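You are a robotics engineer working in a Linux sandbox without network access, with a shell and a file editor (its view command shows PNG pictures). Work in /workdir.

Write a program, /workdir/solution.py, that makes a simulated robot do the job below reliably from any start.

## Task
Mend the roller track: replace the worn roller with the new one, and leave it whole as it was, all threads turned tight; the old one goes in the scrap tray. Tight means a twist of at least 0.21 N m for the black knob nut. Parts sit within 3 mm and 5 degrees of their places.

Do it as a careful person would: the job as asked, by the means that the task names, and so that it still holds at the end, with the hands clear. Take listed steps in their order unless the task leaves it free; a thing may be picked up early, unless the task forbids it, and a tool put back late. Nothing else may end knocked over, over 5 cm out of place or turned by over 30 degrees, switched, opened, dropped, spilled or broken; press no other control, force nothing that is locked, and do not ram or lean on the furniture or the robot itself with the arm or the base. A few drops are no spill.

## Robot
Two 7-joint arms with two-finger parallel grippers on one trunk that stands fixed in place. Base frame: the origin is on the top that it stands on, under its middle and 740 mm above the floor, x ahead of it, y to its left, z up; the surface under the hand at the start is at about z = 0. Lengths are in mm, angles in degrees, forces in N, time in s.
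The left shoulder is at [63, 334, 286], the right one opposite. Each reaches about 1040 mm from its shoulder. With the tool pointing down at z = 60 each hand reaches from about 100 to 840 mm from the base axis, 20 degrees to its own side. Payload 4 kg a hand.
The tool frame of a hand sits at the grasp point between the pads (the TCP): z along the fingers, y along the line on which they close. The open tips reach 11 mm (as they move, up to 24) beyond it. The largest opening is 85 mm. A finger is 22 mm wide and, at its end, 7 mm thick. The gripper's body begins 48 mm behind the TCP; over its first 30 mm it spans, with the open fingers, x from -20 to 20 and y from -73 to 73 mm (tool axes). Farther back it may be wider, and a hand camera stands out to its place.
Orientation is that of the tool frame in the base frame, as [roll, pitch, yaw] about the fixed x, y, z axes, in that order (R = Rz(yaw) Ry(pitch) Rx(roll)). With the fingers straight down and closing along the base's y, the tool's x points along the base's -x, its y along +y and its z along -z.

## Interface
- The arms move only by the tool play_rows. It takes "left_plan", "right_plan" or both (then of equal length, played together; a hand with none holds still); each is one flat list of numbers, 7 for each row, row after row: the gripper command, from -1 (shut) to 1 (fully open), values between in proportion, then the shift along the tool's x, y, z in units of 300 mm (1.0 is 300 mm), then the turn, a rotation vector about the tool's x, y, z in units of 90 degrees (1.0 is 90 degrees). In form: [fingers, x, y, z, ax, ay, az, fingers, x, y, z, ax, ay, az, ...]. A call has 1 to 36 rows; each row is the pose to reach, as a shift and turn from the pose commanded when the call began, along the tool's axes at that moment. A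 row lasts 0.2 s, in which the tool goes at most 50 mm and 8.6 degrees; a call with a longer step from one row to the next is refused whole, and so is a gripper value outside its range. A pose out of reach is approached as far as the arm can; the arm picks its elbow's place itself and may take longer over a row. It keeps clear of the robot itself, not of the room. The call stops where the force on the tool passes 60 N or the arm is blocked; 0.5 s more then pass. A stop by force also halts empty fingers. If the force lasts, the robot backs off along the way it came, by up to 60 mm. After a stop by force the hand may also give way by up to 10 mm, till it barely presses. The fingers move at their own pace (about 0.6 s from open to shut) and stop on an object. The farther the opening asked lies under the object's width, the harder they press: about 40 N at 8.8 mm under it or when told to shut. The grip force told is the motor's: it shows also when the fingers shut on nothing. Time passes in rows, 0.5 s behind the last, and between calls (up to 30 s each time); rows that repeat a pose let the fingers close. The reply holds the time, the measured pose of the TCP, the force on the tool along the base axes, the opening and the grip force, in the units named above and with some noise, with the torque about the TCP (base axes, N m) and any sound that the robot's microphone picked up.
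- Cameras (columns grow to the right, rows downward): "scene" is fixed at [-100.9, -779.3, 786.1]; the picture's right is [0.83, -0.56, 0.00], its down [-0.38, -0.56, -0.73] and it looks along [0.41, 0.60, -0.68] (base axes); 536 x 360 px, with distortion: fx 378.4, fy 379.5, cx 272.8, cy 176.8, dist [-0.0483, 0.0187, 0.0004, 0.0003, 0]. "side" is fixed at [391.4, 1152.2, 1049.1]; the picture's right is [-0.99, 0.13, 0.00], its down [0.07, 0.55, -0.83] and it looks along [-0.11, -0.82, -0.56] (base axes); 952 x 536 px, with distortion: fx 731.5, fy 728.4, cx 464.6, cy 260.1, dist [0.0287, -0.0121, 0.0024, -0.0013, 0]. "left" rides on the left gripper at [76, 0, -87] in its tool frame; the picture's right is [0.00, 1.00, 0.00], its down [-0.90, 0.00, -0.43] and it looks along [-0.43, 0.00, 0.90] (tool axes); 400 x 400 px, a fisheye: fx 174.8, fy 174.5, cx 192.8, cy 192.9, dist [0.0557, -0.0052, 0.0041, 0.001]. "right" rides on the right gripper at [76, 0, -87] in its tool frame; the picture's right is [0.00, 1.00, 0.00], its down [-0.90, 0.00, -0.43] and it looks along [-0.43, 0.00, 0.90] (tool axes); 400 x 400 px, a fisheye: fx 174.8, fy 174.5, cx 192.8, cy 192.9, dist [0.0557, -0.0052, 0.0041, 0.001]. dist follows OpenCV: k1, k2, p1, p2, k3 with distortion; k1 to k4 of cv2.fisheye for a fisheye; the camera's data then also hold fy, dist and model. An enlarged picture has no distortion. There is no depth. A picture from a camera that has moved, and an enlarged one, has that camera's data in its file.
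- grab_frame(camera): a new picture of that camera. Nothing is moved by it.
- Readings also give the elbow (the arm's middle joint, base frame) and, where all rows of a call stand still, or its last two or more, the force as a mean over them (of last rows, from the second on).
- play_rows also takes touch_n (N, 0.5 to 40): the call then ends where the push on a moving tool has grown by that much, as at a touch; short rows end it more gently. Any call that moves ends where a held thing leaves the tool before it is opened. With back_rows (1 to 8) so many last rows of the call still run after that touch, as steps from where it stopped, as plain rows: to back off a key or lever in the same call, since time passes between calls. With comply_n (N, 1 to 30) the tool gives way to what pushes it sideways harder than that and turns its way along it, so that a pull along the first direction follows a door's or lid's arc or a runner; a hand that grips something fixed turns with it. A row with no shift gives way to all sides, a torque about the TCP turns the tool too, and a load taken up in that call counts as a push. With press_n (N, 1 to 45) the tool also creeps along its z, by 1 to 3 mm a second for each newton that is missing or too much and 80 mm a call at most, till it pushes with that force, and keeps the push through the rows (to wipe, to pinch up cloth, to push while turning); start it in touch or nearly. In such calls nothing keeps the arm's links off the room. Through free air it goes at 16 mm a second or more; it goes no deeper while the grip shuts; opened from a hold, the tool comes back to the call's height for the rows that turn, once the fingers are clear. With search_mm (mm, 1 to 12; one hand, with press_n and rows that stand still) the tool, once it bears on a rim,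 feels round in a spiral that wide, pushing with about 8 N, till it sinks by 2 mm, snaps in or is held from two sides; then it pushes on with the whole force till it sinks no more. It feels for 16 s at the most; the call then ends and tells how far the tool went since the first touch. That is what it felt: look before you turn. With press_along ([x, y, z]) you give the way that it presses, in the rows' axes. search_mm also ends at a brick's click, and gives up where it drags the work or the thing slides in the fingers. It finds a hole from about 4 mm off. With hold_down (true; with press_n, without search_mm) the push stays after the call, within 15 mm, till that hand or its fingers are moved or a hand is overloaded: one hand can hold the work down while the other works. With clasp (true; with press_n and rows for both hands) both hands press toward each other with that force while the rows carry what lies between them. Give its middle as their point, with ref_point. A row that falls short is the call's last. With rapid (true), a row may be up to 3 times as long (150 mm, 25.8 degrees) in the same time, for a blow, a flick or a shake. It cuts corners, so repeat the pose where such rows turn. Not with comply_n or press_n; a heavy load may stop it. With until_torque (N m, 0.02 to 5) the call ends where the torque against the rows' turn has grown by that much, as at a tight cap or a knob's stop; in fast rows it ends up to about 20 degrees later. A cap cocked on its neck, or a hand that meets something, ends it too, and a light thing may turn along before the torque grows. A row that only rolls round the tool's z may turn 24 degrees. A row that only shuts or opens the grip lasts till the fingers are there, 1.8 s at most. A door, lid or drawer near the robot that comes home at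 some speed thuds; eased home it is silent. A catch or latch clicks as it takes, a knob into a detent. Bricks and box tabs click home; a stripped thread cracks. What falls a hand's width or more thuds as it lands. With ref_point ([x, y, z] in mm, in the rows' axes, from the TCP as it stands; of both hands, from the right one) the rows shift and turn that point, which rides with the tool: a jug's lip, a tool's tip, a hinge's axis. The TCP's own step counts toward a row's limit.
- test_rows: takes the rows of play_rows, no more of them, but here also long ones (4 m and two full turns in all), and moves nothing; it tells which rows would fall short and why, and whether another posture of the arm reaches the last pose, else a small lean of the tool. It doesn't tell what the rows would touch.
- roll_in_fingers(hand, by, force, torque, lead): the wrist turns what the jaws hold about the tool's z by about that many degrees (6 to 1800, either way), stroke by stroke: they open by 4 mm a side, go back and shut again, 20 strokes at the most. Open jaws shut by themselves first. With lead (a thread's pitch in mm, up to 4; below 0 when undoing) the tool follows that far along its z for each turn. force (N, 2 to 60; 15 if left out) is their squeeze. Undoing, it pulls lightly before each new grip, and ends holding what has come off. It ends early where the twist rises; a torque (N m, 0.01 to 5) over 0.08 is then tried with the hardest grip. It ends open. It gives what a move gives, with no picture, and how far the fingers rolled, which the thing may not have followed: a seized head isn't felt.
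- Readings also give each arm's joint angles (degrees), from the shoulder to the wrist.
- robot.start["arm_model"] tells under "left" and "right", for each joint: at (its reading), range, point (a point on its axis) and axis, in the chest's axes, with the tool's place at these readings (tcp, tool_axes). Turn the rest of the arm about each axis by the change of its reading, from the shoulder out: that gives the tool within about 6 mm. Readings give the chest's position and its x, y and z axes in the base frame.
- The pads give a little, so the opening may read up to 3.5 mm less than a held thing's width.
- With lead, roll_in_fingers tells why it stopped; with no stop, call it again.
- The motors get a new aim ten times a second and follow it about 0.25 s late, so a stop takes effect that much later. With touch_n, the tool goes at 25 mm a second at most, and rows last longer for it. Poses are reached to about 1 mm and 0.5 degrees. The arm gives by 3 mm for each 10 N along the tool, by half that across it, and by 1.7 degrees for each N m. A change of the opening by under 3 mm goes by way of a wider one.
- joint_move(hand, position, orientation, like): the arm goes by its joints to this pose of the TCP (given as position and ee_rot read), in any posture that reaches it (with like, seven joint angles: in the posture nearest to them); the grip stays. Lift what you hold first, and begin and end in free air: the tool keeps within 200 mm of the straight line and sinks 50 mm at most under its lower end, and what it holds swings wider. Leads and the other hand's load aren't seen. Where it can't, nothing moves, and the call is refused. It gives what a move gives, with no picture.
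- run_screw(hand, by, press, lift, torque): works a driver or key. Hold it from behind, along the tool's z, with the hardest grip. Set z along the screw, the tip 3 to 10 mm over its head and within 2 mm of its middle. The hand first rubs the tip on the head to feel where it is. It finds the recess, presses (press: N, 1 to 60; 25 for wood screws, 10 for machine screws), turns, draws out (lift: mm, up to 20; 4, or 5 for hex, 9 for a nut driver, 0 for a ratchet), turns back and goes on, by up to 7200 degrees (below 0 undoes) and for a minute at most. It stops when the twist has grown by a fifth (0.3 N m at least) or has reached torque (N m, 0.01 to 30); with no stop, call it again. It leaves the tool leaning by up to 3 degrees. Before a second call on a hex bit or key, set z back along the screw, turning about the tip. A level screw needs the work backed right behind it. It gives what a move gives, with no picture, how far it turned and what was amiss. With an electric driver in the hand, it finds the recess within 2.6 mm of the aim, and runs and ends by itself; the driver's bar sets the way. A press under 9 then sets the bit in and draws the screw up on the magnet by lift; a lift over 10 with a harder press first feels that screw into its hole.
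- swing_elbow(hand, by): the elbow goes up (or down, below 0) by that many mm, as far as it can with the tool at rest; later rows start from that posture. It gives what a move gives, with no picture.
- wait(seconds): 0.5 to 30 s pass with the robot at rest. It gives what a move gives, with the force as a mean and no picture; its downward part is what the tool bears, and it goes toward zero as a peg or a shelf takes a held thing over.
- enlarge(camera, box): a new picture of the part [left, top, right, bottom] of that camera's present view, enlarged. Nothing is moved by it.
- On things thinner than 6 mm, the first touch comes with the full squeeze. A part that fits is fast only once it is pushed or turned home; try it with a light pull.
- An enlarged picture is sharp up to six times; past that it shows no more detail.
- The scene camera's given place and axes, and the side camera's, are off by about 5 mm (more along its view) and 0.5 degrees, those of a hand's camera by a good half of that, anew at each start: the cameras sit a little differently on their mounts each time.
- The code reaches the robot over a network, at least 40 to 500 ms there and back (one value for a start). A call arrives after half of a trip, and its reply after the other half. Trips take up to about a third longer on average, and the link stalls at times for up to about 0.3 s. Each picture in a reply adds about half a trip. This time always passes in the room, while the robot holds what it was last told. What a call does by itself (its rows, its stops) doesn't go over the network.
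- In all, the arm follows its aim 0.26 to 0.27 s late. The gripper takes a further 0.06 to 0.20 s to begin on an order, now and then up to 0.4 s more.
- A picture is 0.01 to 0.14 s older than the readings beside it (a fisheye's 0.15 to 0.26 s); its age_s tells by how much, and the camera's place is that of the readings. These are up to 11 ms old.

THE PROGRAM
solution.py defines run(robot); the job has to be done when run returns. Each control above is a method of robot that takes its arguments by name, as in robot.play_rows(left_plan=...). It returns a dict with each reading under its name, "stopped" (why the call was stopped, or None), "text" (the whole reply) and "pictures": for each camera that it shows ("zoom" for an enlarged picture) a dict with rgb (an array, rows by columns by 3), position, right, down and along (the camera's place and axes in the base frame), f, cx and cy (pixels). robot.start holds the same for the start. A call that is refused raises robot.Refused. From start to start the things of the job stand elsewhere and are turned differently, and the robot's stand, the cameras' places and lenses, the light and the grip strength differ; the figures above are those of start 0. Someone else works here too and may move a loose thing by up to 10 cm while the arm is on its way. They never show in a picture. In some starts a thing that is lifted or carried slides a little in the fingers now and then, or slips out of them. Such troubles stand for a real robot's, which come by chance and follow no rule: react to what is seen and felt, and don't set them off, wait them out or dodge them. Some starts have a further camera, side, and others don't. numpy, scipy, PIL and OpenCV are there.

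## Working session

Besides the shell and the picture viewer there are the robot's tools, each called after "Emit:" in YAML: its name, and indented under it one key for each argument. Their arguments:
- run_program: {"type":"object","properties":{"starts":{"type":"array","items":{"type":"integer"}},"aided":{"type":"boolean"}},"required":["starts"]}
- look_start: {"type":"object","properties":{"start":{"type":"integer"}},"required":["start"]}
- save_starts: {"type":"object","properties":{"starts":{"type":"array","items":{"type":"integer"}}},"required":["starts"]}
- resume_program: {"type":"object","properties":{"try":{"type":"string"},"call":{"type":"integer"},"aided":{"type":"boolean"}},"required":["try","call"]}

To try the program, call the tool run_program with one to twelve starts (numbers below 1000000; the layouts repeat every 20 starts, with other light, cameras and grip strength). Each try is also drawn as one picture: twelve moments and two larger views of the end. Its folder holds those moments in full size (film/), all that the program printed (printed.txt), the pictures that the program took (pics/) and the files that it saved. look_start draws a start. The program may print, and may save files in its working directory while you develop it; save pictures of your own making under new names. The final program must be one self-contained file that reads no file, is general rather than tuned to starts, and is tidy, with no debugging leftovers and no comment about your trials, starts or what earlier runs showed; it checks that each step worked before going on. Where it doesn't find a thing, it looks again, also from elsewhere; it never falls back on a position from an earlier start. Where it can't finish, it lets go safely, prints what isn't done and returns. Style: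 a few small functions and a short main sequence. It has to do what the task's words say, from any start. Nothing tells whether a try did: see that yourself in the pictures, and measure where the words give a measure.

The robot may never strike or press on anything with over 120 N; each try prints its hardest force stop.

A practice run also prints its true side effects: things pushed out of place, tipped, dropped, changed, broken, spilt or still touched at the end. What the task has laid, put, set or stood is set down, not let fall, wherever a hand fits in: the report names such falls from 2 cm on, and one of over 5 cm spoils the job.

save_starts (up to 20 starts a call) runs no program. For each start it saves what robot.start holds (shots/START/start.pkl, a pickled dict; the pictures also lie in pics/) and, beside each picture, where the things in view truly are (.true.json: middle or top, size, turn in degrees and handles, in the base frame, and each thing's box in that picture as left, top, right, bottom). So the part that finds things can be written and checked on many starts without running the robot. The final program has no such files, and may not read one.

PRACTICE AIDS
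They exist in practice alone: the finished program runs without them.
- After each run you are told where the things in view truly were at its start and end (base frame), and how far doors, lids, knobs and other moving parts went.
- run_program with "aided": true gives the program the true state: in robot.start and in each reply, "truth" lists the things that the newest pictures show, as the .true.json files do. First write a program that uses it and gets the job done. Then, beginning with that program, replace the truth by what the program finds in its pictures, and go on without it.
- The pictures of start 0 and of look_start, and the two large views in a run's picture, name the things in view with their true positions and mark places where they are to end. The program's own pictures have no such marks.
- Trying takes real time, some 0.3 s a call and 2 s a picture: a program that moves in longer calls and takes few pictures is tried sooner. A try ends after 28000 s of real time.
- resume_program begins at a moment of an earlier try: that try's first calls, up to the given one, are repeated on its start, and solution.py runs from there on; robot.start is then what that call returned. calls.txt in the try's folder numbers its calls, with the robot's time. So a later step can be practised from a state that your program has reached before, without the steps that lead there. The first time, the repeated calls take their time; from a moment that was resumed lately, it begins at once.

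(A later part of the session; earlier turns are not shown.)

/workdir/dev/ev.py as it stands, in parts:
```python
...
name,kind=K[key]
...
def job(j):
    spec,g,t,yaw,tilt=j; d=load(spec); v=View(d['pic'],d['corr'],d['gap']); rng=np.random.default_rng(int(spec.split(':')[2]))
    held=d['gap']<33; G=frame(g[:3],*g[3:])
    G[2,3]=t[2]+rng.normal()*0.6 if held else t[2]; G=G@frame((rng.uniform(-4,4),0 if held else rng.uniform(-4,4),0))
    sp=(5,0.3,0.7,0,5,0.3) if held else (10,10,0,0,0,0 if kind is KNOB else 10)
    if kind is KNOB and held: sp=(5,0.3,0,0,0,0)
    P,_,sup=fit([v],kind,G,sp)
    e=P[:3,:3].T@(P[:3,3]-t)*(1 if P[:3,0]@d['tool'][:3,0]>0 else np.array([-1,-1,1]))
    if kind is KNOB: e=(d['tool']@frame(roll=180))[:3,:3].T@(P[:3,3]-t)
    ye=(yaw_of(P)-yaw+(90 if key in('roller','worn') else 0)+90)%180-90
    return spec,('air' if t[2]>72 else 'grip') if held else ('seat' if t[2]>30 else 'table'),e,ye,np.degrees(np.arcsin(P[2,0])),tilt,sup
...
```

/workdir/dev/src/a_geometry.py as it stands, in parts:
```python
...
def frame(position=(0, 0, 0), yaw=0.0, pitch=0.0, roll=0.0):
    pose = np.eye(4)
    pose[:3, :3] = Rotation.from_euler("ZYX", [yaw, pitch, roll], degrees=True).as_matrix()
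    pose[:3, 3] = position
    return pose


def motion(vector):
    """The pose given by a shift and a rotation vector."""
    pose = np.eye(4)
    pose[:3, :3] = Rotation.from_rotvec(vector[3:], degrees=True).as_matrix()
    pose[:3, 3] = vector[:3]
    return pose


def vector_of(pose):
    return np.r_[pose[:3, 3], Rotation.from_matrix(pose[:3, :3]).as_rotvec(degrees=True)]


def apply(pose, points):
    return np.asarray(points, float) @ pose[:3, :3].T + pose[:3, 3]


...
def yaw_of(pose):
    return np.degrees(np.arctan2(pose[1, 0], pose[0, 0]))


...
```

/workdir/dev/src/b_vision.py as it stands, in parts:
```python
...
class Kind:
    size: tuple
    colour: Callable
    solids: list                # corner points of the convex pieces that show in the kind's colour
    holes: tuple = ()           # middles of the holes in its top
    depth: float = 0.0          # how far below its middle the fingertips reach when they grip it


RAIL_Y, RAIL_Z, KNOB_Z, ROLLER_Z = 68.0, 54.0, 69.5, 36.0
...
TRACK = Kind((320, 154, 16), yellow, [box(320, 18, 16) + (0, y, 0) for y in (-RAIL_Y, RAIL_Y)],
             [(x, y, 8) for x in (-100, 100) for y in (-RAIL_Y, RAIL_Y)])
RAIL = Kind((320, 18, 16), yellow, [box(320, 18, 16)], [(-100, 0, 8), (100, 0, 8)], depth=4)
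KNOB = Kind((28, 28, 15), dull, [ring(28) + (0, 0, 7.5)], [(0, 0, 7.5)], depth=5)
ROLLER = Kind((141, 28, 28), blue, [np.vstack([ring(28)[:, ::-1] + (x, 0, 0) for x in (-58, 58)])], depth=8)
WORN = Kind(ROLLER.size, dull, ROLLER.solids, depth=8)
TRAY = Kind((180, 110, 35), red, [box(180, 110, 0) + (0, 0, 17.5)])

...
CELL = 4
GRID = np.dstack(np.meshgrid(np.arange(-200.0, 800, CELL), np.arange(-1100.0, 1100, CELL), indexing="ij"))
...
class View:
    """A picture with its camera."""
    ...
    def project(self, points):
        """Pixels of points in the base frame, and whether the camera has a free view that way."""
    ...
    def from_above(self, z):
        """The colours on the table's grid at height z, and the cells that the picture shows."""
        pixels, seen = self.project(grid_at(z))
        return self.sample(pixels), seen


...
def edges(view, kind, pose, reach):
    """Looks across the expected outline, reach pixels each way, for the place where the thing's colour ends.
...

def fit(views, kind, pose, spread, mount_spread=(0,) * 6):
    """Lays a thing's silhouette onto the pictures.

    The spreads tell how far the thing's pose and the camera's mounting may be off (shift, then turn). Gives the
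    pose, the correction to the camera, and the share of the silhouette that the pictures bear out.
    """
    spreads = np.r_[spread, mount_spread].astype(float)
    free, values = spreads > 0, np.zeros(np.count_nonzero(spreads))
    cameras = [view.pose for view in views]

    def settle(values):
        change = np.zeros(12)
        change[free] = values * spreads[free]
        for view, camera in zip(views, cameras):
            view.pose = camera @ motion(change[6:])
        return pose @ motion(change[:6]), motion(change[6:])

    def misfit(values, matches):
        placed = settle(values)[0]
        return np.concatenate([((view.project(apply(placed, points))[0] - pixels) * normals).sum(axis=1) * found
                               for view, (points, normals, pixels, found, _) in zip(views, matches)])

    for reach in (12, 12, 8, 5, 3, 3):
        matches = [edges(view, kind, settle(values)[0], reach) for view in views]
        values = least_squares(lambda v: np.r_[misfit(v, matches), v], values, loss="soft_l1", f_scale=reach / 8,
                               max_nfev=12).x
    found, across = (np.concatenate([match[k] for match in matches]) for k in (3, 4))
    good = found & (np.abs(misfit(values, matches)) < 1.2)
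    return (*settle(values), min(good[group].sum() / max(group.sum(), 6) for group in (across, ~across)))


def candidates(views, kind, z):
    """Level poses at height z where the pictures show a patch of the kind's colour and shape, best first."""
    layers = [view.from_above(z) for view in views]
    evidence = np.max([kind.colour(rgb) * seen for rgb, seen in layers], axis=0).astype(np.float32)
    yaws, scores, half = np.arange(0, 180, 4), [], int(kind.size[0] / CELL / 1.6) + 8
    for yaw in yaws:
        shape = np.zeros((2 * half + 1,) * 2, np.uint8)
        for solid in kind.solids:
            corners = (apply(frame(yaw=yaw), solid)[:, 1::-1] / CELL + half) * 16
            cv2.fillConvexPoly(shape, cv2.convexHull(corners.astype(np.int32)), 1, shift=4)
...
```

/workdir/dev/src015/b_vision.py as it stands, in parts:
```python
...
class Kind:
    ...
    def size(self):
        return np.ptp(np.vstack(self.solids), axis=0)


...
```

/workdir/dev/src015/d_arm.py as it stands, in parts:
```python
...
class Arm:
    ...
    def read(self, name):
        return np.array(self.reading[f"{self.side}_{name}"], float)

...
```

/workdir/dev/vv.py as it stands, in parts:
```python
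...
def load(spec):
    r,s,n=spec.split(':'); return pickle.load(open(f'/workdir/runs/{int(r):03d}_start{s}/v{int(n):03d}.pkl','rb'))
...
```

```bash
cd /workdir/dev; sed -i 's/ring(28)\[:, ::-1\] + (x, 0, 0) for x in (-58, 58)/ring(27.7)[:, ::-1] + (x, 0, 0) for x in (-57, 57)/' src/b_vision.py; python3 ev.py 15 roller; python3 ev.py 15 worn; cat > cal.py <<'EOF'
import sys,glob; from vv import *
np.set_printoptions(precision=2,suppress=True,linewidth=200)
run=int(sys.argv[1])
for f in sorted(glob.glob(f'/workdir/runs/{run:03d}_start*/v004.pkl')):
    s=f.split('start')[1].split('/')[0]
    ds=[load(f'{run}:{s}:{n}') for n in (1,2,3,4)]
    c=np.mean([t['centre'] for t in ds[0]['truth'] if t['name']=='guide rail' and 'centre' in t],0)
    views=[View(d['pic'],np.eye(4),d['gap']) for d in ds]
    P,corr,sup=fit(views,TRACK,frame(c+(4,-5,0),-88),(20,20,0.3,0,0,5),(4,4,4,.4,.4,.4))
    print(s,(P[:3,3]-c),'%.2f'%(yaw_of(P)+90),vector_of(corr),'old',vector_of(load(f'{run}:{s}:5')['corr']),'%.2f'%sup)
EOF
python3 cal.py 15;  python3 ov.py /tmp/a.png 4 knob 15:14:14 15:14:23 15:18:40 15:12:40;python3 ov.py /tmp/b.png 4 roller 15:0:35 15:4:33 15:7:32 15:13:31; python3 -c "
import cv2,numpy as np;cv2.imwrite('/tmp/m1.png',np.vstack([cv2.imread(f'/tmp/{k}.png') for k in 'ab']))"
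```

```text
table 8 mean [-0.59, 0.32, 0.01, -0.04, 0.91] sd [1.08, 0.48, 0.03, 0.27, 0.09] minsup 0.71
seat 9 mean [-1.24, 0.1, 0.0, 0.11, 0.94] sd [0.79, 0.44, 0.0, 0.26, 0.07] minsup 0.79
    15:18:34 [-2.6  0.9  0. ] yaw 0.4 pitch 0.0/90 sup 0.79
    15:7:34 [-2.   0.2  0. ] yaw -0.0 pitch 0.0/90 sup 1.00
grip 9 mean [-1.13, 0.06, -0.28, -0.13, 0.86] sd [1.28, 0.3, 0.57, 0.28, 0.12] minsup 0.67
    15:7:36 [-4.3  0.3 -0.9] yaw 0.0 pitch 0.2/90 sup 0.71
air 9 mean [-0.05, -0.27, -0.16, 0.84, 0.83] sd [0.37, 1.41, 0.63, 1.51, 0.17] minsup 0.37
    15:0:35 [-0.4 -4.  -1. ] yaw 5.0 pitch -0.9/88 sup 0.37
grip 8 mean [-0.76, 0.19, -0.25, -0.12, 0.05] sd [1.23, 0.33, 0.07, 0.14, 0.07] minsup 0.00
    15:0:31 [-6.4  0.3 -0.3] yaw -0.0 pitch -0.3/90 sup 0.00
    15:1:29 [-1.8 -0.1 -0.4] yaw 0.1 pitch -6.9/90 sup 0.00
    15:12:29 [11.2  0.4 17. ] yaw 0.6 pitch 14.9/90 sup 0.07
    15:13:29 [ 0.3 -0.4 -0.2] yaw -0.0 pitch -0.1/90 sup 0.00
    15:18:29 [-0.9  0.5 -0.2] yaw -0.1 pitch 0.0/90 sup 0.00
    15:4:29 [-1.3  0.5 -0.2] yaw -0.2 pitch 0.3/90 sup 0.17
    15:7:29 [-2.2  0.3 -0.2] yaw -0.3 pitch -0.6/90 sup 0.03
    15:9:29 [ 1.4  0.3 -0.2] yaw -0.3 pitch 1.3/90 sup 0.12
air 8 mean [0.55, -0.12, 0.74, 0.1, 0.58] sd [0.48, 0.33, 0.25, 0.26, 0.17] minsup 0.29
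    15:0:32 [-0.2  0.1  0.6] yaw 0.2 pitch 1.0/90 sup 0.29
    15:12:30 [ 0.5 -0.4  0.9] yaw 0.2 pitch 0.9/90 sup 0.46
    15:18:30 [ 1.  -0.1  1. ] yaw 0.3 pitch 0.1/90 sup 0.48
    15:7:30 [ 0.6 -0.3  0.9] yaw 0.3 pitch 0.8/90 sup 0.47
0 [-0.29 -0.28  0.  ] 0.04 [-1.14  1.23  0.27  0.03  0.03  0.03] old [-0.95  1.24  0.19  0.01  0.01  0.04] 0.84
1 [-0.1  -0.24 -0.  ] 0.31 [ 0.69  3.77  0.66 -0.06 -0.03 -0.04] old [ 0.92  3.77  0.53 -0.07 -0.06 -0.05] 0.82
12 [-0.17 -0.06 -0.01] 0.04 [ 2.8   1.88 -2.1  -0.27  0.26  0.1 ] old [ 3.26  1.94 -2.25 -0.29  0.19  0.04] 0.83
13 [-0.    0.35 -0.  ] -0.00 [ 1.03 -2.49 -3.03  0.02 -0.15 -0.06] old [ 0.79 -2.33 -3.05  0.05 -0.12 -0.03] 0.86
14 [ 0.31 -0.13  0.01] 0.15 [ 2.35  0.05  7.91 -0.68  0.13  0.03] old [ 2.58 -0.63  7.68 -0.8   0.11  0.02] 0.79
18 [ 0.08  0.41 -0.01] 0.05 [ 0.18  0.6  -3.2  -0.01 -0.11 -0.09] old [ 0.13  0.65 -3.24 -0.   -0.1  -0.08] 0.86
2 [ 0.45 -0.44 -0.01] 0.20 [ 0.13  0.2  -4.27 -0.13  0.41  0.08] old [ 0.06  0.23 -4.28 -0.13  0.41  0.08] 0.86
3 [ 0.37 -0.09  0.  ] 0.06 [-0.74  0.44  7.79  0.25  0.01 -0.02] old [-0.84  0.47  7.9   0.26  0.01  0.01] 0.88
4 [-0.45  0.17  0.  ] -0.05 [ 0.68  0.21  9.67 -0.13 -0.24 -0.07] old [ 0.86  0.4   9.73 -0.09 -0.26 -0.06] 0.84
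7 [-0.53  0.06 -0.  ] 0.08 [-0.64 -2.54 -4.14 -0.33 -0.11 -0.03] old [-0.61 -2.5  -4.15 -0.32 -0.11 -0.04] 0.89
9 [0.71 0.07 0.01] -0.19 [ 1.74 -0.31  1.48 -0.14 -0.09 -0.05] old [ 1.69 -0.2   1.46 -0.12 -0.1  -0.05] 0.85
```

View /tmp/m1.png

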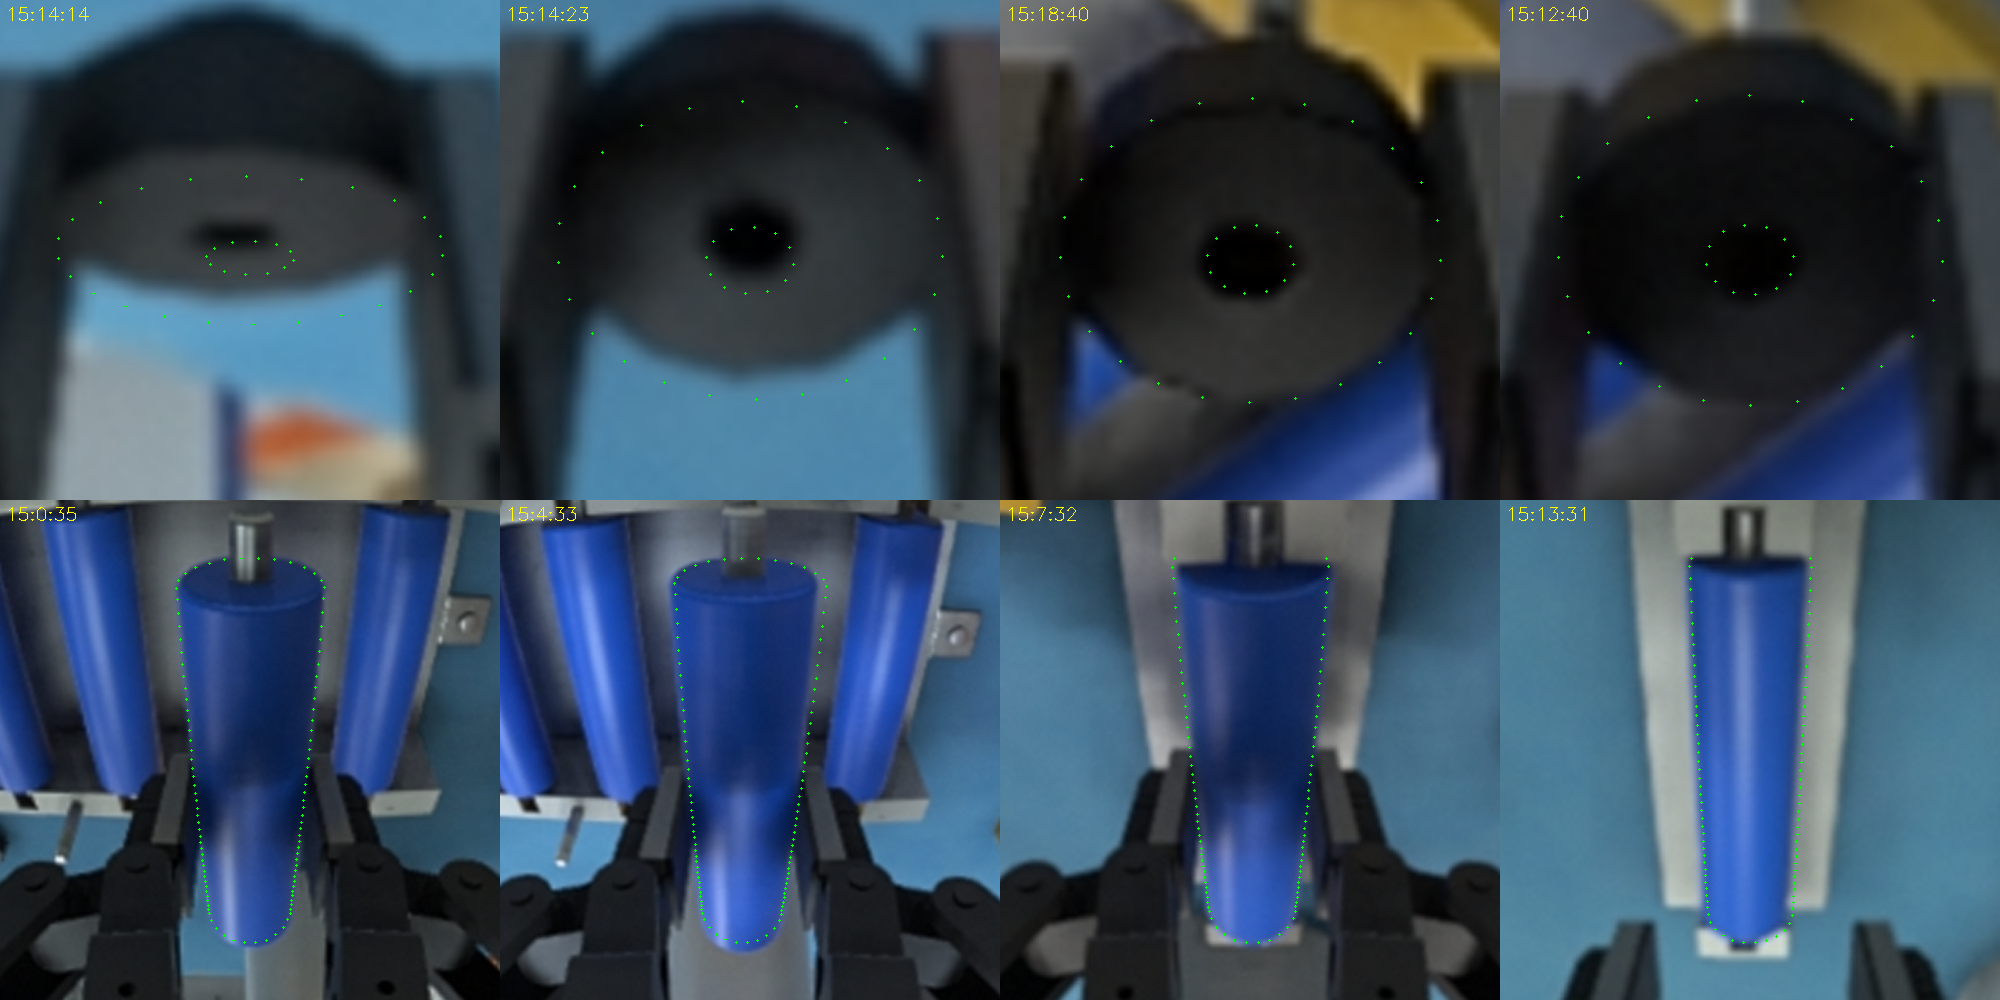

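```bash
cd /workdir/dev; cat > mv.py <<'EOF'
import sys,glob,pickle,numpy as np
for d in sorted(glob.glob(f'/workdir/runs/{int(sys.argv[1]):03d}_start*')):
    last={}
    for f in sorted(glob.glob(d+'/v*.pkl')):
        for t in pickle.load(open(f,'rb'))['truth'] or []:
            if 'centre' in t and t['name'] not in('roller','guide rail','black knob nut','worn roller'):
                c=np.array([*t['centre'],t['yaw']]); n=t['name']
                if n in last and abs(last[n][0]-c).max()>2.5 and n in('roller rest','scrap tray','leaflet'): print(d[-12:],n,last[n][1],last[n][0],'->',f[-8:-4],c)
                last[n]=(c,f[-8:-4])
EOF
python3 mv.py 15; sed 's/  */ /g' ../runs/015_start0/printed.txt | grep -E "^ ?(4[2-9]|5[0-4])" | cut -c1-200
```

```text
s/015_start0 roller rest v045 [256. 106.  17. -89.] -> v046 [285. 100.  17. -86.]
 54.3 fit v007 roller guess [252. 120. 19.6 4. 0. 0. ] -> [256. 106.1 27.5 1.2 -1.4 0. ] sup 0.91 ('TRUE', [256.0, 106.0, 28.0], -89.0, 90) 
 54.3 search [256. 106.1 27.5 1.2 -1.4 0. ]
 54.3 > survey 
 423.0 deliver far knob True
 423.0 > set_aside far rail
 423.0 > survey 
 433.7 choose far rail pick [ 357.7 -210.4 73.5 -90. 0. -0. ] place [ 172. -608. 27.5 -90. 0. -0. ] target [ 172. -608. 8. -90. 0. 0.]
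 443.3 f 10 ['touch_n'] [ 357.3 -210.3 73.7 -90.1 0. -0.3] lag [ 0.4 -0.1 -0.2] F [0.1, -0.4, 0.4] Tz -0.03 gap 38.3 
 444.9 fit v027 guide rail guess [ 357.3 -210.2 54. -90.1 0. -0.3] -> [ 356.9 -210.2 54.8 -90.1 -0.1 -0.3] sup 0.69 ('TRUE', [357.0, -210.0, 54.0], -90.0, 0) 
 447.7 f 10 ['touch_n'] [ 358.1 -210.5 87.4 -90. 0. -0.1] lag [-0.4 0.1 32.1] F [-0.3, 0.2, -1.8] Tz -0.11 gap 5.8 stopped in row 6 (right hand): the force on the tool changed 
 450.7 lift far rail False
 450.7 pick_up far rail False
 450.7 choose far rail pick [ 357.7 -210.4 73.5 -90. 0. -0. ] place [ 172. -608. 27.5 -90. 0. -0. ] target [ 172. -608. 8. -90. 0. 0.]
 453.4 fit v028 guide rail guess [ 357.7 -210.4 54. -90. 0. 0. ] -> [ 358.1 -209.7 54. -90.1 0. 0. ] sup 1.00 ('TRUE', [358.0, -210.0, 54.0], -90.0, 0) 
 458.4 f 10 ['touch_n'] [ 358.2 -210. 73.4 -90.1 0. -0.2] lag [-0.1 0.3 0.1] F [0.0, 0.7, 0.0] Tz 0.0 gap 38.4 
 459.9 fit v029 guide rail guess [ 358.3 -210. 54.2 -90.1 -0.2 0.1] -> [ 357.6 -210. 55.3 -90.1 0.1 0.1] sup 0.68 ('TRUE', [358.0, -210.0, 54.0], -90.0, 0) 
 463.5 f 10 ['touch_n'] [ 358.5 -209.4 119. -90. -0.1 0.1] lag [-0.4 -0.3 0.5] F [-0.2, 0.6, 0.2] Tz 0.02 gap 18.2 
 463.5 lift far rail True
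 463.5 pick_up far rail True
 468.0 fit v030 guide rail guess [ 171.9 -608.3 99.9 -90.1 -0.1 0.1] -> [ 171.6 -608.3 100.8 -90.2 0.4 0.1] sup 0.67 ('TRUE', [172.0, -608.0, 100.0], -90.0, 0) 
 477.7 f 33 ['touch_n'] [ 172.2 -607.8 27.6 -90.1 -0.2 0.1] lag [-0.2 -0.2 -5.1] F [-0.7, -1.5, -0.8] Tz -0.04 gap 18.2 stopped in row 33 (right hand): the force on the tool change 
 477.7 lower far rail True
 481.2 deliver far rail True
 481.2 > scrap worn roller
 481.2 choose worn roller pick [ 292.5 -285.4 53.3 -0. 12. -0. ] place [ 303.7 -509.9 35.3 -0.1 12. -0. ] target [ 300.9 -509.9 18. -0.1 0. 0. ]
 489.5 f 13 ['touch_n'] [ 291.7 -285.5 54.7 0.1 11.9 0.4] lag [ 0.8 0.1 -1.4] F [0.6, -0.2, -0.1] Tz 0.03 gap 37.8 
 490.8 fit v031 worn roller guess [ 289.2 -285.7 37.6 -0. 0. 0.1] -> [ 279.1 -285.6 37.7 -0.1 -4.7 0.1] sup 0.07 ('TRUE', [290.0, -286.0, 36.0], -90.0, 90) 
 495.2 f 13 ['touch_n'] [ 292.5 -285.9 118.7 0.1 11.9 0.1] lag [-0. 0.5 -1.4] F [0.6, 0.0, -0.7] Tz 0.0 gap 28.1 
 495.2 lift worn roller True
 495.2 pick_up worn roller True
 498.4 fit v032 worn roller guess [ 300.4 -509.8 100.4 0.1 0. 0.1] -> [ 300.5 -509.8 99.3 0.4 -2.6 0.1] sup 0.35 ('TRUE', [301.0, -510.0, 98.0], -90.0, 90) 
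 507.2 f 29 ['touch_n'] [ 303.6 -510.3 38.2 0.1 11.9 0.1] lag [ 0.1 0.4 -7.9] F [-0.3, 0.7, -0.6] Tz 0.01 gap 28.1 stopped in row 29 (right hand): the force on the tool change 
 507.2 lower worn roller True
 511.2 deliver worn roller True
 511.2 > put_back new roller
 511.2 choose new roller pick [258.4 106.2 44.8 1.2 10.6 0. ] place [ 292.5 -285.4 53.3 -0. 12. -0. ] target [ 289.7 -285.4 36. -0. 0. 0. ]
 517.5 fit v033 roller guess [256. 106.1 27.5 1.2 -1.4 0. ] -> [254.3 105.8 27.4 1.1 -1.4 0. ] sup 0.98 ('TRUE', [256.0, 106.0, 28.0], -89.0, 90) 
 523.6 f 15 ['touch_n'] [257.6 105.9 44.3 1. 10.6 0. ] lag [-0.9 -0. 0.4] F [-0.6, 0.6, -0.4] Tz -0.02 gap 38.1 
 524.9 fit v034 roller guess [255.3 106. 27.4 1. -1.4 0.1] -> [252. 105.7 27.1 1.1 -0.3 0.1] sup 0.84 ('TRUE', [256.0, 106.0, 28.0], -89.0, 90) 
 529.6 f 15 ['touch_n'] [258. 106.1 117.3 1. 10.6 0.1] lag [-1.3 -0.2 0. ] F [-0.3, 0.2, -0.6] Tz 0.02 gap 27.5 
 529.6 lift new roller True
 529.6 pick_up new roller True
 534.0 fit v035 roller guess [ 289.4 -286. 100.4 -0. 0.2 -0.3] -> [ 289. -286.1 100.7 -0.1 1.1 -0.3] sup 0.88 ('TRUE', [290.0, -286.0, 101.0], -90.0, 88) 
 541.6 f 23 ['touch_n'] [ 292.3 -285.2 54.3 0. 11.9 0.2] lag [ 0.2 -0.2 -6. ] F [-1.1, 1.2, -1.7] Tz -0.05 gap 27.5 stopped in row 23 (right hand): the force on the tool change 
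 541.6 lower new roller True
 544.9 deliver new roller True
 544.9 fit v036 roller guess [ 289.7 -285.4 36. -0. 0. 0. ] -> [ 287.3 -285.2 36. 0. 0. 0. ] sup 0.93 ('TRUE', [290.0, -285.0, 36.0], -90.0, 90) 
 544.9 > put_back far rail
 544.9 choose far rail pick [ 172. -608. 27.5 -90. 0. -0. ] place [ 357.7 -210.4 73.5 -90. 0. -0. ] target [ 357.7 -210.4 54. -90. 0. 0. ]
```

```bash
cd /workdir/dev; python3 - <<'EOF'
s=open('src/b_vision.py').read()
a=s.index('def fit(')
s=s[:a]+'''def fit(views, kind, pose, spread, mount_spread=(0,) * 6):
    """Lays a thing's outline onto the pictures.

    The spreads tell how far the thing's pose and the camera's mounting may be off (shift, then turn). Gives the
    pose, the correction to the camera, and the share of the outline that the pictures bear out, along the thing or
    across it, whichever is less.
    """
    spreads = np.r_[spread, mount_spread] * np.repeat((1, kind is not KNOB, 1, 1), 3)
    free, values = spreads > 0, np.zeros(np.count_nonzero(spreads))
    cameras = [view.pose for view in views]

    def settle(values):
        change = np.zeros(12)
        change[free] = values * spreads[free]
        for view, camera in zip(views, cameras):
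            view.pose = camera @ motion(change[6:])
        return pose @ motion(change[:6]), motion(change[6:])

    def misfit(values):
        placed = settle(values)[0]
        return np.concatenate([((view.project(apply(placed, points))[0] - pixels) * normals).sum(axis=1) * found
                               for view, (points, normals, pixels, found, _) in zip(views, matches)])

    def softened(values):
        errors = misfit(values)
        return np.r_[errors / (1 + (errors * 8 / reach) ** 2) ** 0.3, values]

    for reach in (12, 12, 8, 5, 3, 3):
        matches = [edges(view, kind, settle(values)[0], reach) for view in views]
        values = least_squares(softened, values, max_nfev=12).x
    found, across = (np.concatenate([match[k] for match in matches]) for k in (3, 4))
    good = found & (np.abs(misfit(values)) < 1.2)
    return (*settle(values), min(good[group].sum() / max(group.sum(), 6) for group in (across, ~across)))


def candidates(views, kind, z):
    """Level poses at height z where the pictures show a patch of the kind's colour and shape, best first."""
    layers = [view.from_above(z + np.vstack(kind.solids)[:, 2].mean()) for view in views]
    evidence = np.max([kind.colour(rgb) * seen for rgb, seen in layers], axis=0).astype(np.float32)
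    yaws, scores, half = np.arange(0, 1 if kind is KNOB else 180, 4), [], int(kind.size[0] / CELL / 1.6) + 8
    for yaw in yaws:
        shape = np.zeros((2 * half + 1,) * 2, np.uint8)
        for solid in kind.solids:
            corners = (apply(frame(yaw=yaw), solid)[:, 1::-1] / CELL + half) * 16
            cv2.fillConvexPoly(shape, cv2.convexHull(corners.astype(np.int32)), 1, shift=4)
        rim = cv2.dilate(shape, np.ones((11, 11))) - cv2.dilate(shape, np.ones((5, 5)))
        scores.append(cv2.filter2D(evidence, -1, shape / shape.sum() - rim / rim.sum()))
    best, turn = np.max(scores, axis=0), np.argmax(scores, axis=0)
    peaks = np.argwhere((best == cv2.dilate(best, np.ones((9, 9)))) & (best > 0.35))
    return [frame((*GRID[i, j], z), yaws[turn[i, j]]) for i, j in sorted(peaks, key=lambda p: -best[tuple(p)])]
'''
s=s.replace('''    depth: float = 0.0          # how far below its middle the fingertips reach when they grip it
''','''    levels: tuple = ()          # heights of its middle where it may lie: on the table, in its places, on the track
    depth: float = 0.0          # how far below its middle the fingertips reach when they grip it
''')
s=s.replace("[(-100, 0, 8), (100, 0, 8)], depth=4)","[(-100, 0, 8), (100, 0, 8)], (8, RAIL_Z), depth=4)")
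s=s.replace("[(0, 0, 7.5)], depth=5)","[(0, 0, 7.5)], (7.5, 57, KNOB_Z + 6), depth=5)")
s=s.replace("for x in (-57, 57)])], depth=8)","for x in (-57, 57)])], (),\n              (14, 28, ROLLER_Z, 56), depth=8)")
s=s.replace("ROLLER.solids, depth=8)","ROLLER.solids, (), (14, 18, 56), depth=8)")
s=s.replace("+ (0, 0, 17.5)])","+ (0, 0, 17.5)], (), (17.5,))")
open('src/b_vision.py','w').write(s)
EOF
sed -i 's/(5,0.3,0.7,0,5,0.3) if held else (10,10,0,0,0,0 if kind is KNOB else 10)/(3,0.5,2,0,3,0.5) if held else (10,10,0.5,0,0.3,10)/; s/sp=(5,0.3,0,0,0,0)/sp=(2,2,2,0,0,0)/' ev.py; for k in rail roller knob; do echo == $k; python3 ev.py 15 $k; done; python3 cal.py 15 | cut -c1-80
```

```text
== rail
table 13 mean [0.04, 0.08, -0.03, 0.02, 1.0] sd [0.41, 0.37, 0.1, 0.24, 0.01] minsup 0.95
    15:0:44 [-64.2   0.1   0.1] yaw -0.1 pitch -0.0/0 sup 0.10
seat 17 mean [-0.12, 0.12, 0.07, -0.03, 0.89] sd [0.37, 0.4, 0.14, 0.23, 0.11] minsup 0.67
grip 36 mean [-0.2, -0.03, 0.44, -0.0, 0.76] sd [1.06, 0.42, 0.47, 0.2, 0.16] minsup 0.50
    15:0:38 [-0.7 -0.7  1. ] yaw -0.3 pitch -0.0/0 sup 0.50
    15:0:45 [-87.1   0.2   0.6] yaw 0.0 pitch -0.2/0 sup 0.00
    15:1:36 [ 0.2  0.1 -0. ] yaw 0.5 pitch 0.4/0 sup 0.50
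    15:14:18 [ 0.5 -0.5 -0.5] yaw -0.1 pitch 0.4/0 sup 0.54
    15:18:36 [ 1.4  0.2 -0.3] yaw 0.1 pitch -0.4/0 sup 0.50
    15:18:42 [ 0.2 -0.5  0.3] yaw 0.0 pitch -0.2/0 sup 0.50
    15:4:36 [-1.4 -0.8 -0.2] yaw -0.3 pitch 0.8/0 sup 0.50
    15:4:50 [-6.  -0.3 -0.1] yaw -0.2 pitch -0.3/0 sup 0.71
    15:4:52 [-4.8 -0.   0.1] yaw -0.2 pitch -0.1/0 sup 0.71
air 34 mean [-0.06, 0.09, 0.1, -0.01, 0.62] sd [0.73, 0.36, 0.47, 0.23, 0.16] minsup 0.50
    15:0:30 [-0.3 -0.3  0.6] yaw -0.2 pitch -0.2/0 sup 0.50
    15:0:39 [ 0.6 -0.6  0.2] yaw -0.3 pitch 0.3/0 sup 0.50
    15:0:46 [-79.2  -0.2  -1.8] yaw 0.1 pitch 2.0/16 sup 0.00
    15:0:47 [-87.7   0.3  -1. ] yaw -0.4 pitch 1.5/9 sup 0.00
    15:1:28 [ 1.2 -0.5 -0.6] yaw 0.4 pitch 0.6/0 sup 0.50
    15:1:37 [0.9 0.3 0.6] yaw 0.5 pitch -0.1/0 sup 0.50
    15:12:28 [-1.2 -0.4 -0.2] yaw -0.2 pitch -0.9/0 sup 0.50
    15:12:37 [-1.1 -0.   0.9] yaw -0.2 pitch -0.1/0 sup 0.50
    15:13:28 [ 0.3  0.6 -0.2] yaw -0.0 pitch -0.6/0 sup 0.50
    15:18:19 [ 0.   0.2 -0. ] yaw 0.0 pitch 0.1/0 sup 0.50
    15:18:28 [-0.2  0.3 -0.2] yaw 0.0 pitch -0.5/0 sup 0.50
    15:18:37 [ 1.1 -0.2  0.5] yaw -0.2 pitch 0.5/0 sup 0.50
    15:18:43 [0.9 0.  0.3] yaw 0.1 pitch -0.3/0 sup 0.50
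    15:2:19 [-1.1 -0.5  0.1] yaw 0.2 pitch 0.2/0 sup 0.50
    15:4:28 [ 0.2  0.1 -0.7] yaw -0.3 pitch 0.5/0 sup 0.50
    15:4:37 [ 0.3 -0.5  0.6] yaw -0.3 pitch 0.1/0 sup 0.50
    15:4:47 [-6.   0.2 -0. ] yaw -0.3 pitch -0.1/0 sup 0.71
    15:4:53 [-5.7  0.6  0.1] yaw -0.2 pitch -0.1/0 sup 0.71
    15:7:19 [-0.4  0.7  0.2] yaw 0.0 pitch 0.2/0 sup 0.50
    15:7:41 [-0.8  0.7  0.1] yaw 0.4 pitch -0.6/0 sup 0.50
    15:9:28 [ 0.4  0.  -0.4] yaw -0.1 pitch 0.4/0 sup 0.50
    15:9:37 [-0.1  0.4  1. ] yaw 0.0 pitch -0.0/0 sup 0.50
== roller
table 8 mean [-0.36, 0.31, -0.05, -0.03, 0.95] sd [1.4, 0.48, 0.08, 0.27, 0.08] minsup 0.79
    15:13:31 [ 3.2  1.1 -0.1] yaw -0.3 pitch -3.4/90 sup 0.79
seat 9 mean [-1.27, 0.1, -0.06, 0.11, 0.93] sd [0.92, 0.43, 0.06, 0.27, 0.07] minsup 0.79
    15:18:34 [-2.7  0.9 -0. ] yaw 0.4 pitch -0.0/90 sup 0.79
    15:7:34 [-2.4  0.2 -0.1] yaw -0.0 pitch -0.0/90 sup 0.93
    15:7:35 [-2.1  0.6 -0.1] yaw 0.0 pitch -0.0/90 sup 1.00
grip 9 mean [-1.19, 0.05, -0.36, -0.11, 0.88] sd [1.26, 0.29, 0.6, 0.28, 0.14] minsup 0.64
    15:7:36 [-4.3  0.3 -0.9] yaw -0.0 pitch -0.5/90 sup 0.64
air 9 mean [0.01, 0.16, -0.02, 0.29, 0.87] sd [0.4, 0.43, 0.72, 0.35, 0.06] minsup 0.77
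== knob
table 10 mean [0.07, 0.27, -0.04, 20.12, 0.97] sd [0.61, 0.28, 0.06, 50.82, 0.07] minsup 0.78
air 31 mean [-0.34, 0.08, -0.4, 19.2, 0.71] sd [1.05, 0.51, 0.96, 51.81, 0.19] minsup 0.42
    15:1:40 [-2.3 -0.7 -1.7] yaw -67.7 pitch -0.2/0 sup 0.55
    15:12:40 [-1.8 -0.  -1.9] yaw 68.2 pitch -0.1/4 sup 0.46
    15:13:14 [-0.8  0.1 -0.5] yaw -68.9 pitch -0.1/0 sup 0.50
    15:14:14 [2.3 1.4 0.3] yaw 22.0 pitch 0.1/0 sup 1.00
    15:18:40 [-0.5 -0.3 -0.5] yaw 82.9 pitch 0.0/0 sup 0.46
    15:4:40 [-1.2 -0.1 -1.3] yaw -22.2 pitch 0.1/3 sup 0.42
    15:7:44 [0.2 1.  1. ] yaw 21.0 pitch 0.2/2 sup 0.46
    15:9:14 [-0.8  0.  -0.7] yaw -67.1 pitch 0.1/1 sup 0.53
    15:9:40 [-1.4  0.2 -2.2] yaw 21.6 pitch -0.0/1 sup 0.53
    15:9:46 [-2.6 -0.2 -3. ] yaw -67.1 pitch -0.1/2 sup 0.50
0 [-0.3  -0.31 -0.  ] 0.03 [-1.03  1.12  0.23 -0.02  0.01  0.02] old [-0.95  1.2
1 [-0.03 -0.21 -0.01] 0.29 [ 0.75  3.61  0.57 -0.11 -0.04 -0.05] old [ 0.92  3.7
12 [-0.12 -0.04 -0.02] 0.02 [ 2.98  1.81 -2.17 -0.3   0.22  0.08] old [ 3.26  1.
13 [ 0.05  0.24 -0.01] 0.05 [ 0.86 -2.51 -3.07  0.02 -0.11 -0.07] old [ 0.79 -2.
14 [ 0.32 -0.13  0.04] 0.14 [ 2.45  0.33  7.9  -0.65  0.12  0.01] old [ 2.58 -0.
18 [ 0.07  0.43 -0.02] 0.05 [ 0.37  0.48 -3.24 -0.04 -0.15 -0.11] old [ 0.13  0.
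2 [ 0.45 -0.45 -0.02] 0.11 [ 0.5   0.09 -4.27 -0.16  0.32  0.14] old [ 0.06  0.2
3 [ 0.38 -0.08  0.04] 0.07 [-0.55  0.27  7.69  0.2  -0.03 -0.03] old [-0.84  0.4
4 [-0.4   0.19  0.05] -0.01 [ 0.57  0.15  9.58 -0.15 -0.22 -0.12] old [ 0.86  0.
7 [-0.54  0.1  -0.02] 0.10 [-0.61 -2.43 -4.12 -0.31 -0.12 -0.06] old [-0.61 -2.5
9 [ 0.77 -0.01  0.01] -0.16 [ 1.61 -0.33  1.42 -0.14 -0.06 -0.06] old [ 1.69 -0.
```

```bash
cd /workdir; ls; ls dev dev/src; wc -l dev/src/*; cat dev/build.sh; cat dev/src/a_geometry.py
```

```text
dev
pics
runs
shots
solution.py
start0
dev:
base.py
build.sh
cal.py
cam.py
col.py
ev.py
exp.sh
gm.py
m.png
m_left.png
m_right.png
m_scene.png
mock.py
mont.py
mv.py
ov.py
pp.py
rm.py
rs.py
sol_015.py
src
src015
t1.py
tr.py
vv.py
x1.py

dev/src:
a_geometry.py
b_vision.py
c_room.py
d_arm.py
e_job.py
motion0.py
z_debug.py
   71 dev/src/a_geometry.py
  190 dev/src/b_vision.py
   34 dev/src/c_room.py
  132 dev/src/d_arm.py
  396 dev/src/e_job.py
  133 dev/src/motion0.py
   65 dev/src/z_debug.py
 1021 total
#!/bin/bash
cd /workdir/dev/src
cat a_geometry.py b_vision.py c_room.py d_arm.py e_job.py > ../../solution.py
[ "$1" != final ] && cat z_debug.py >> ../../solution.py
python3 -c "import ast;ast.parse(open('/workdir/solution.py').read())" && wc -l ../../solution.py
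"""Mend the roller track: knobs and rails off, worn roller into the tray, new roller in, rails and knobs back on.

Lengths are in mm and angles in degrees. A pose is a 4 x 4 matrix in the base frame. A part's own frame sits at
its middle, with x along its length and z up.
"""
import itertools
from dataclasses import dataclass
from typing import Callable

import cv2
import numpy as np
from scipy.optimize import least_squares
from scipy.spatial.transform import Rotation


class Unfinished(Exception):
    """A step could not be done."""


# ---------------------------------------------------------------- geometry

inverse = np.linalg.inv


def frame(position=(0, 0, 0), yaw=0.0, pitch=0.0, roll=0.0):
    pose = np.eye(4)
    pose[:3, :3] = Rotation.from_euler("ZYX", [yaw, pitch, roll], degrees=True).as_matrix()
    pose[:3, 3] = position
    return pose


def motion(vector):
    """The pose given by a shift and a rotation vector."""
    pose = np.eye(4)
    pose[:3, :3] = Rotation.from_rotvec(vector[3:], degrees=True).as_matrix()
    pose[:3, 3] = vector[:3]
    return pose


def vector_of(pose):
    return np.r_[pose[:3, 3], Rotation.from_matrix(pose[:3, :3]).as_rotvec(degrees=True)]


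def apply(pose, points):
    return np.asarray(points, float) @ pose[:3, :3].T + pose[:3, 3]


def raised(pose, height):
    return frame((0, 0, height)) @ pose


def yaw_of(pose):
    return np.degrees(np.arctan2(pose[1, 0], pose[0, 0]))


def distance(a, b):
    return np.linalg.norm(a[:3, 3] - b[:3, 3])


def wrap(angle):
    return (angle + 180) % 360 - 180


def box(length, width, height):
    return np.array(list(itertools.product((-0.5, 0.5), repeat=3))) * (length, width, height)


def ring(diameter):
    turns = np.linspace(0, 2 * np.pi, 24, endpoint=False)
    return np.c_[np.cos(turns), np.sin(turns), 0 * turns] * diameter / 2
```

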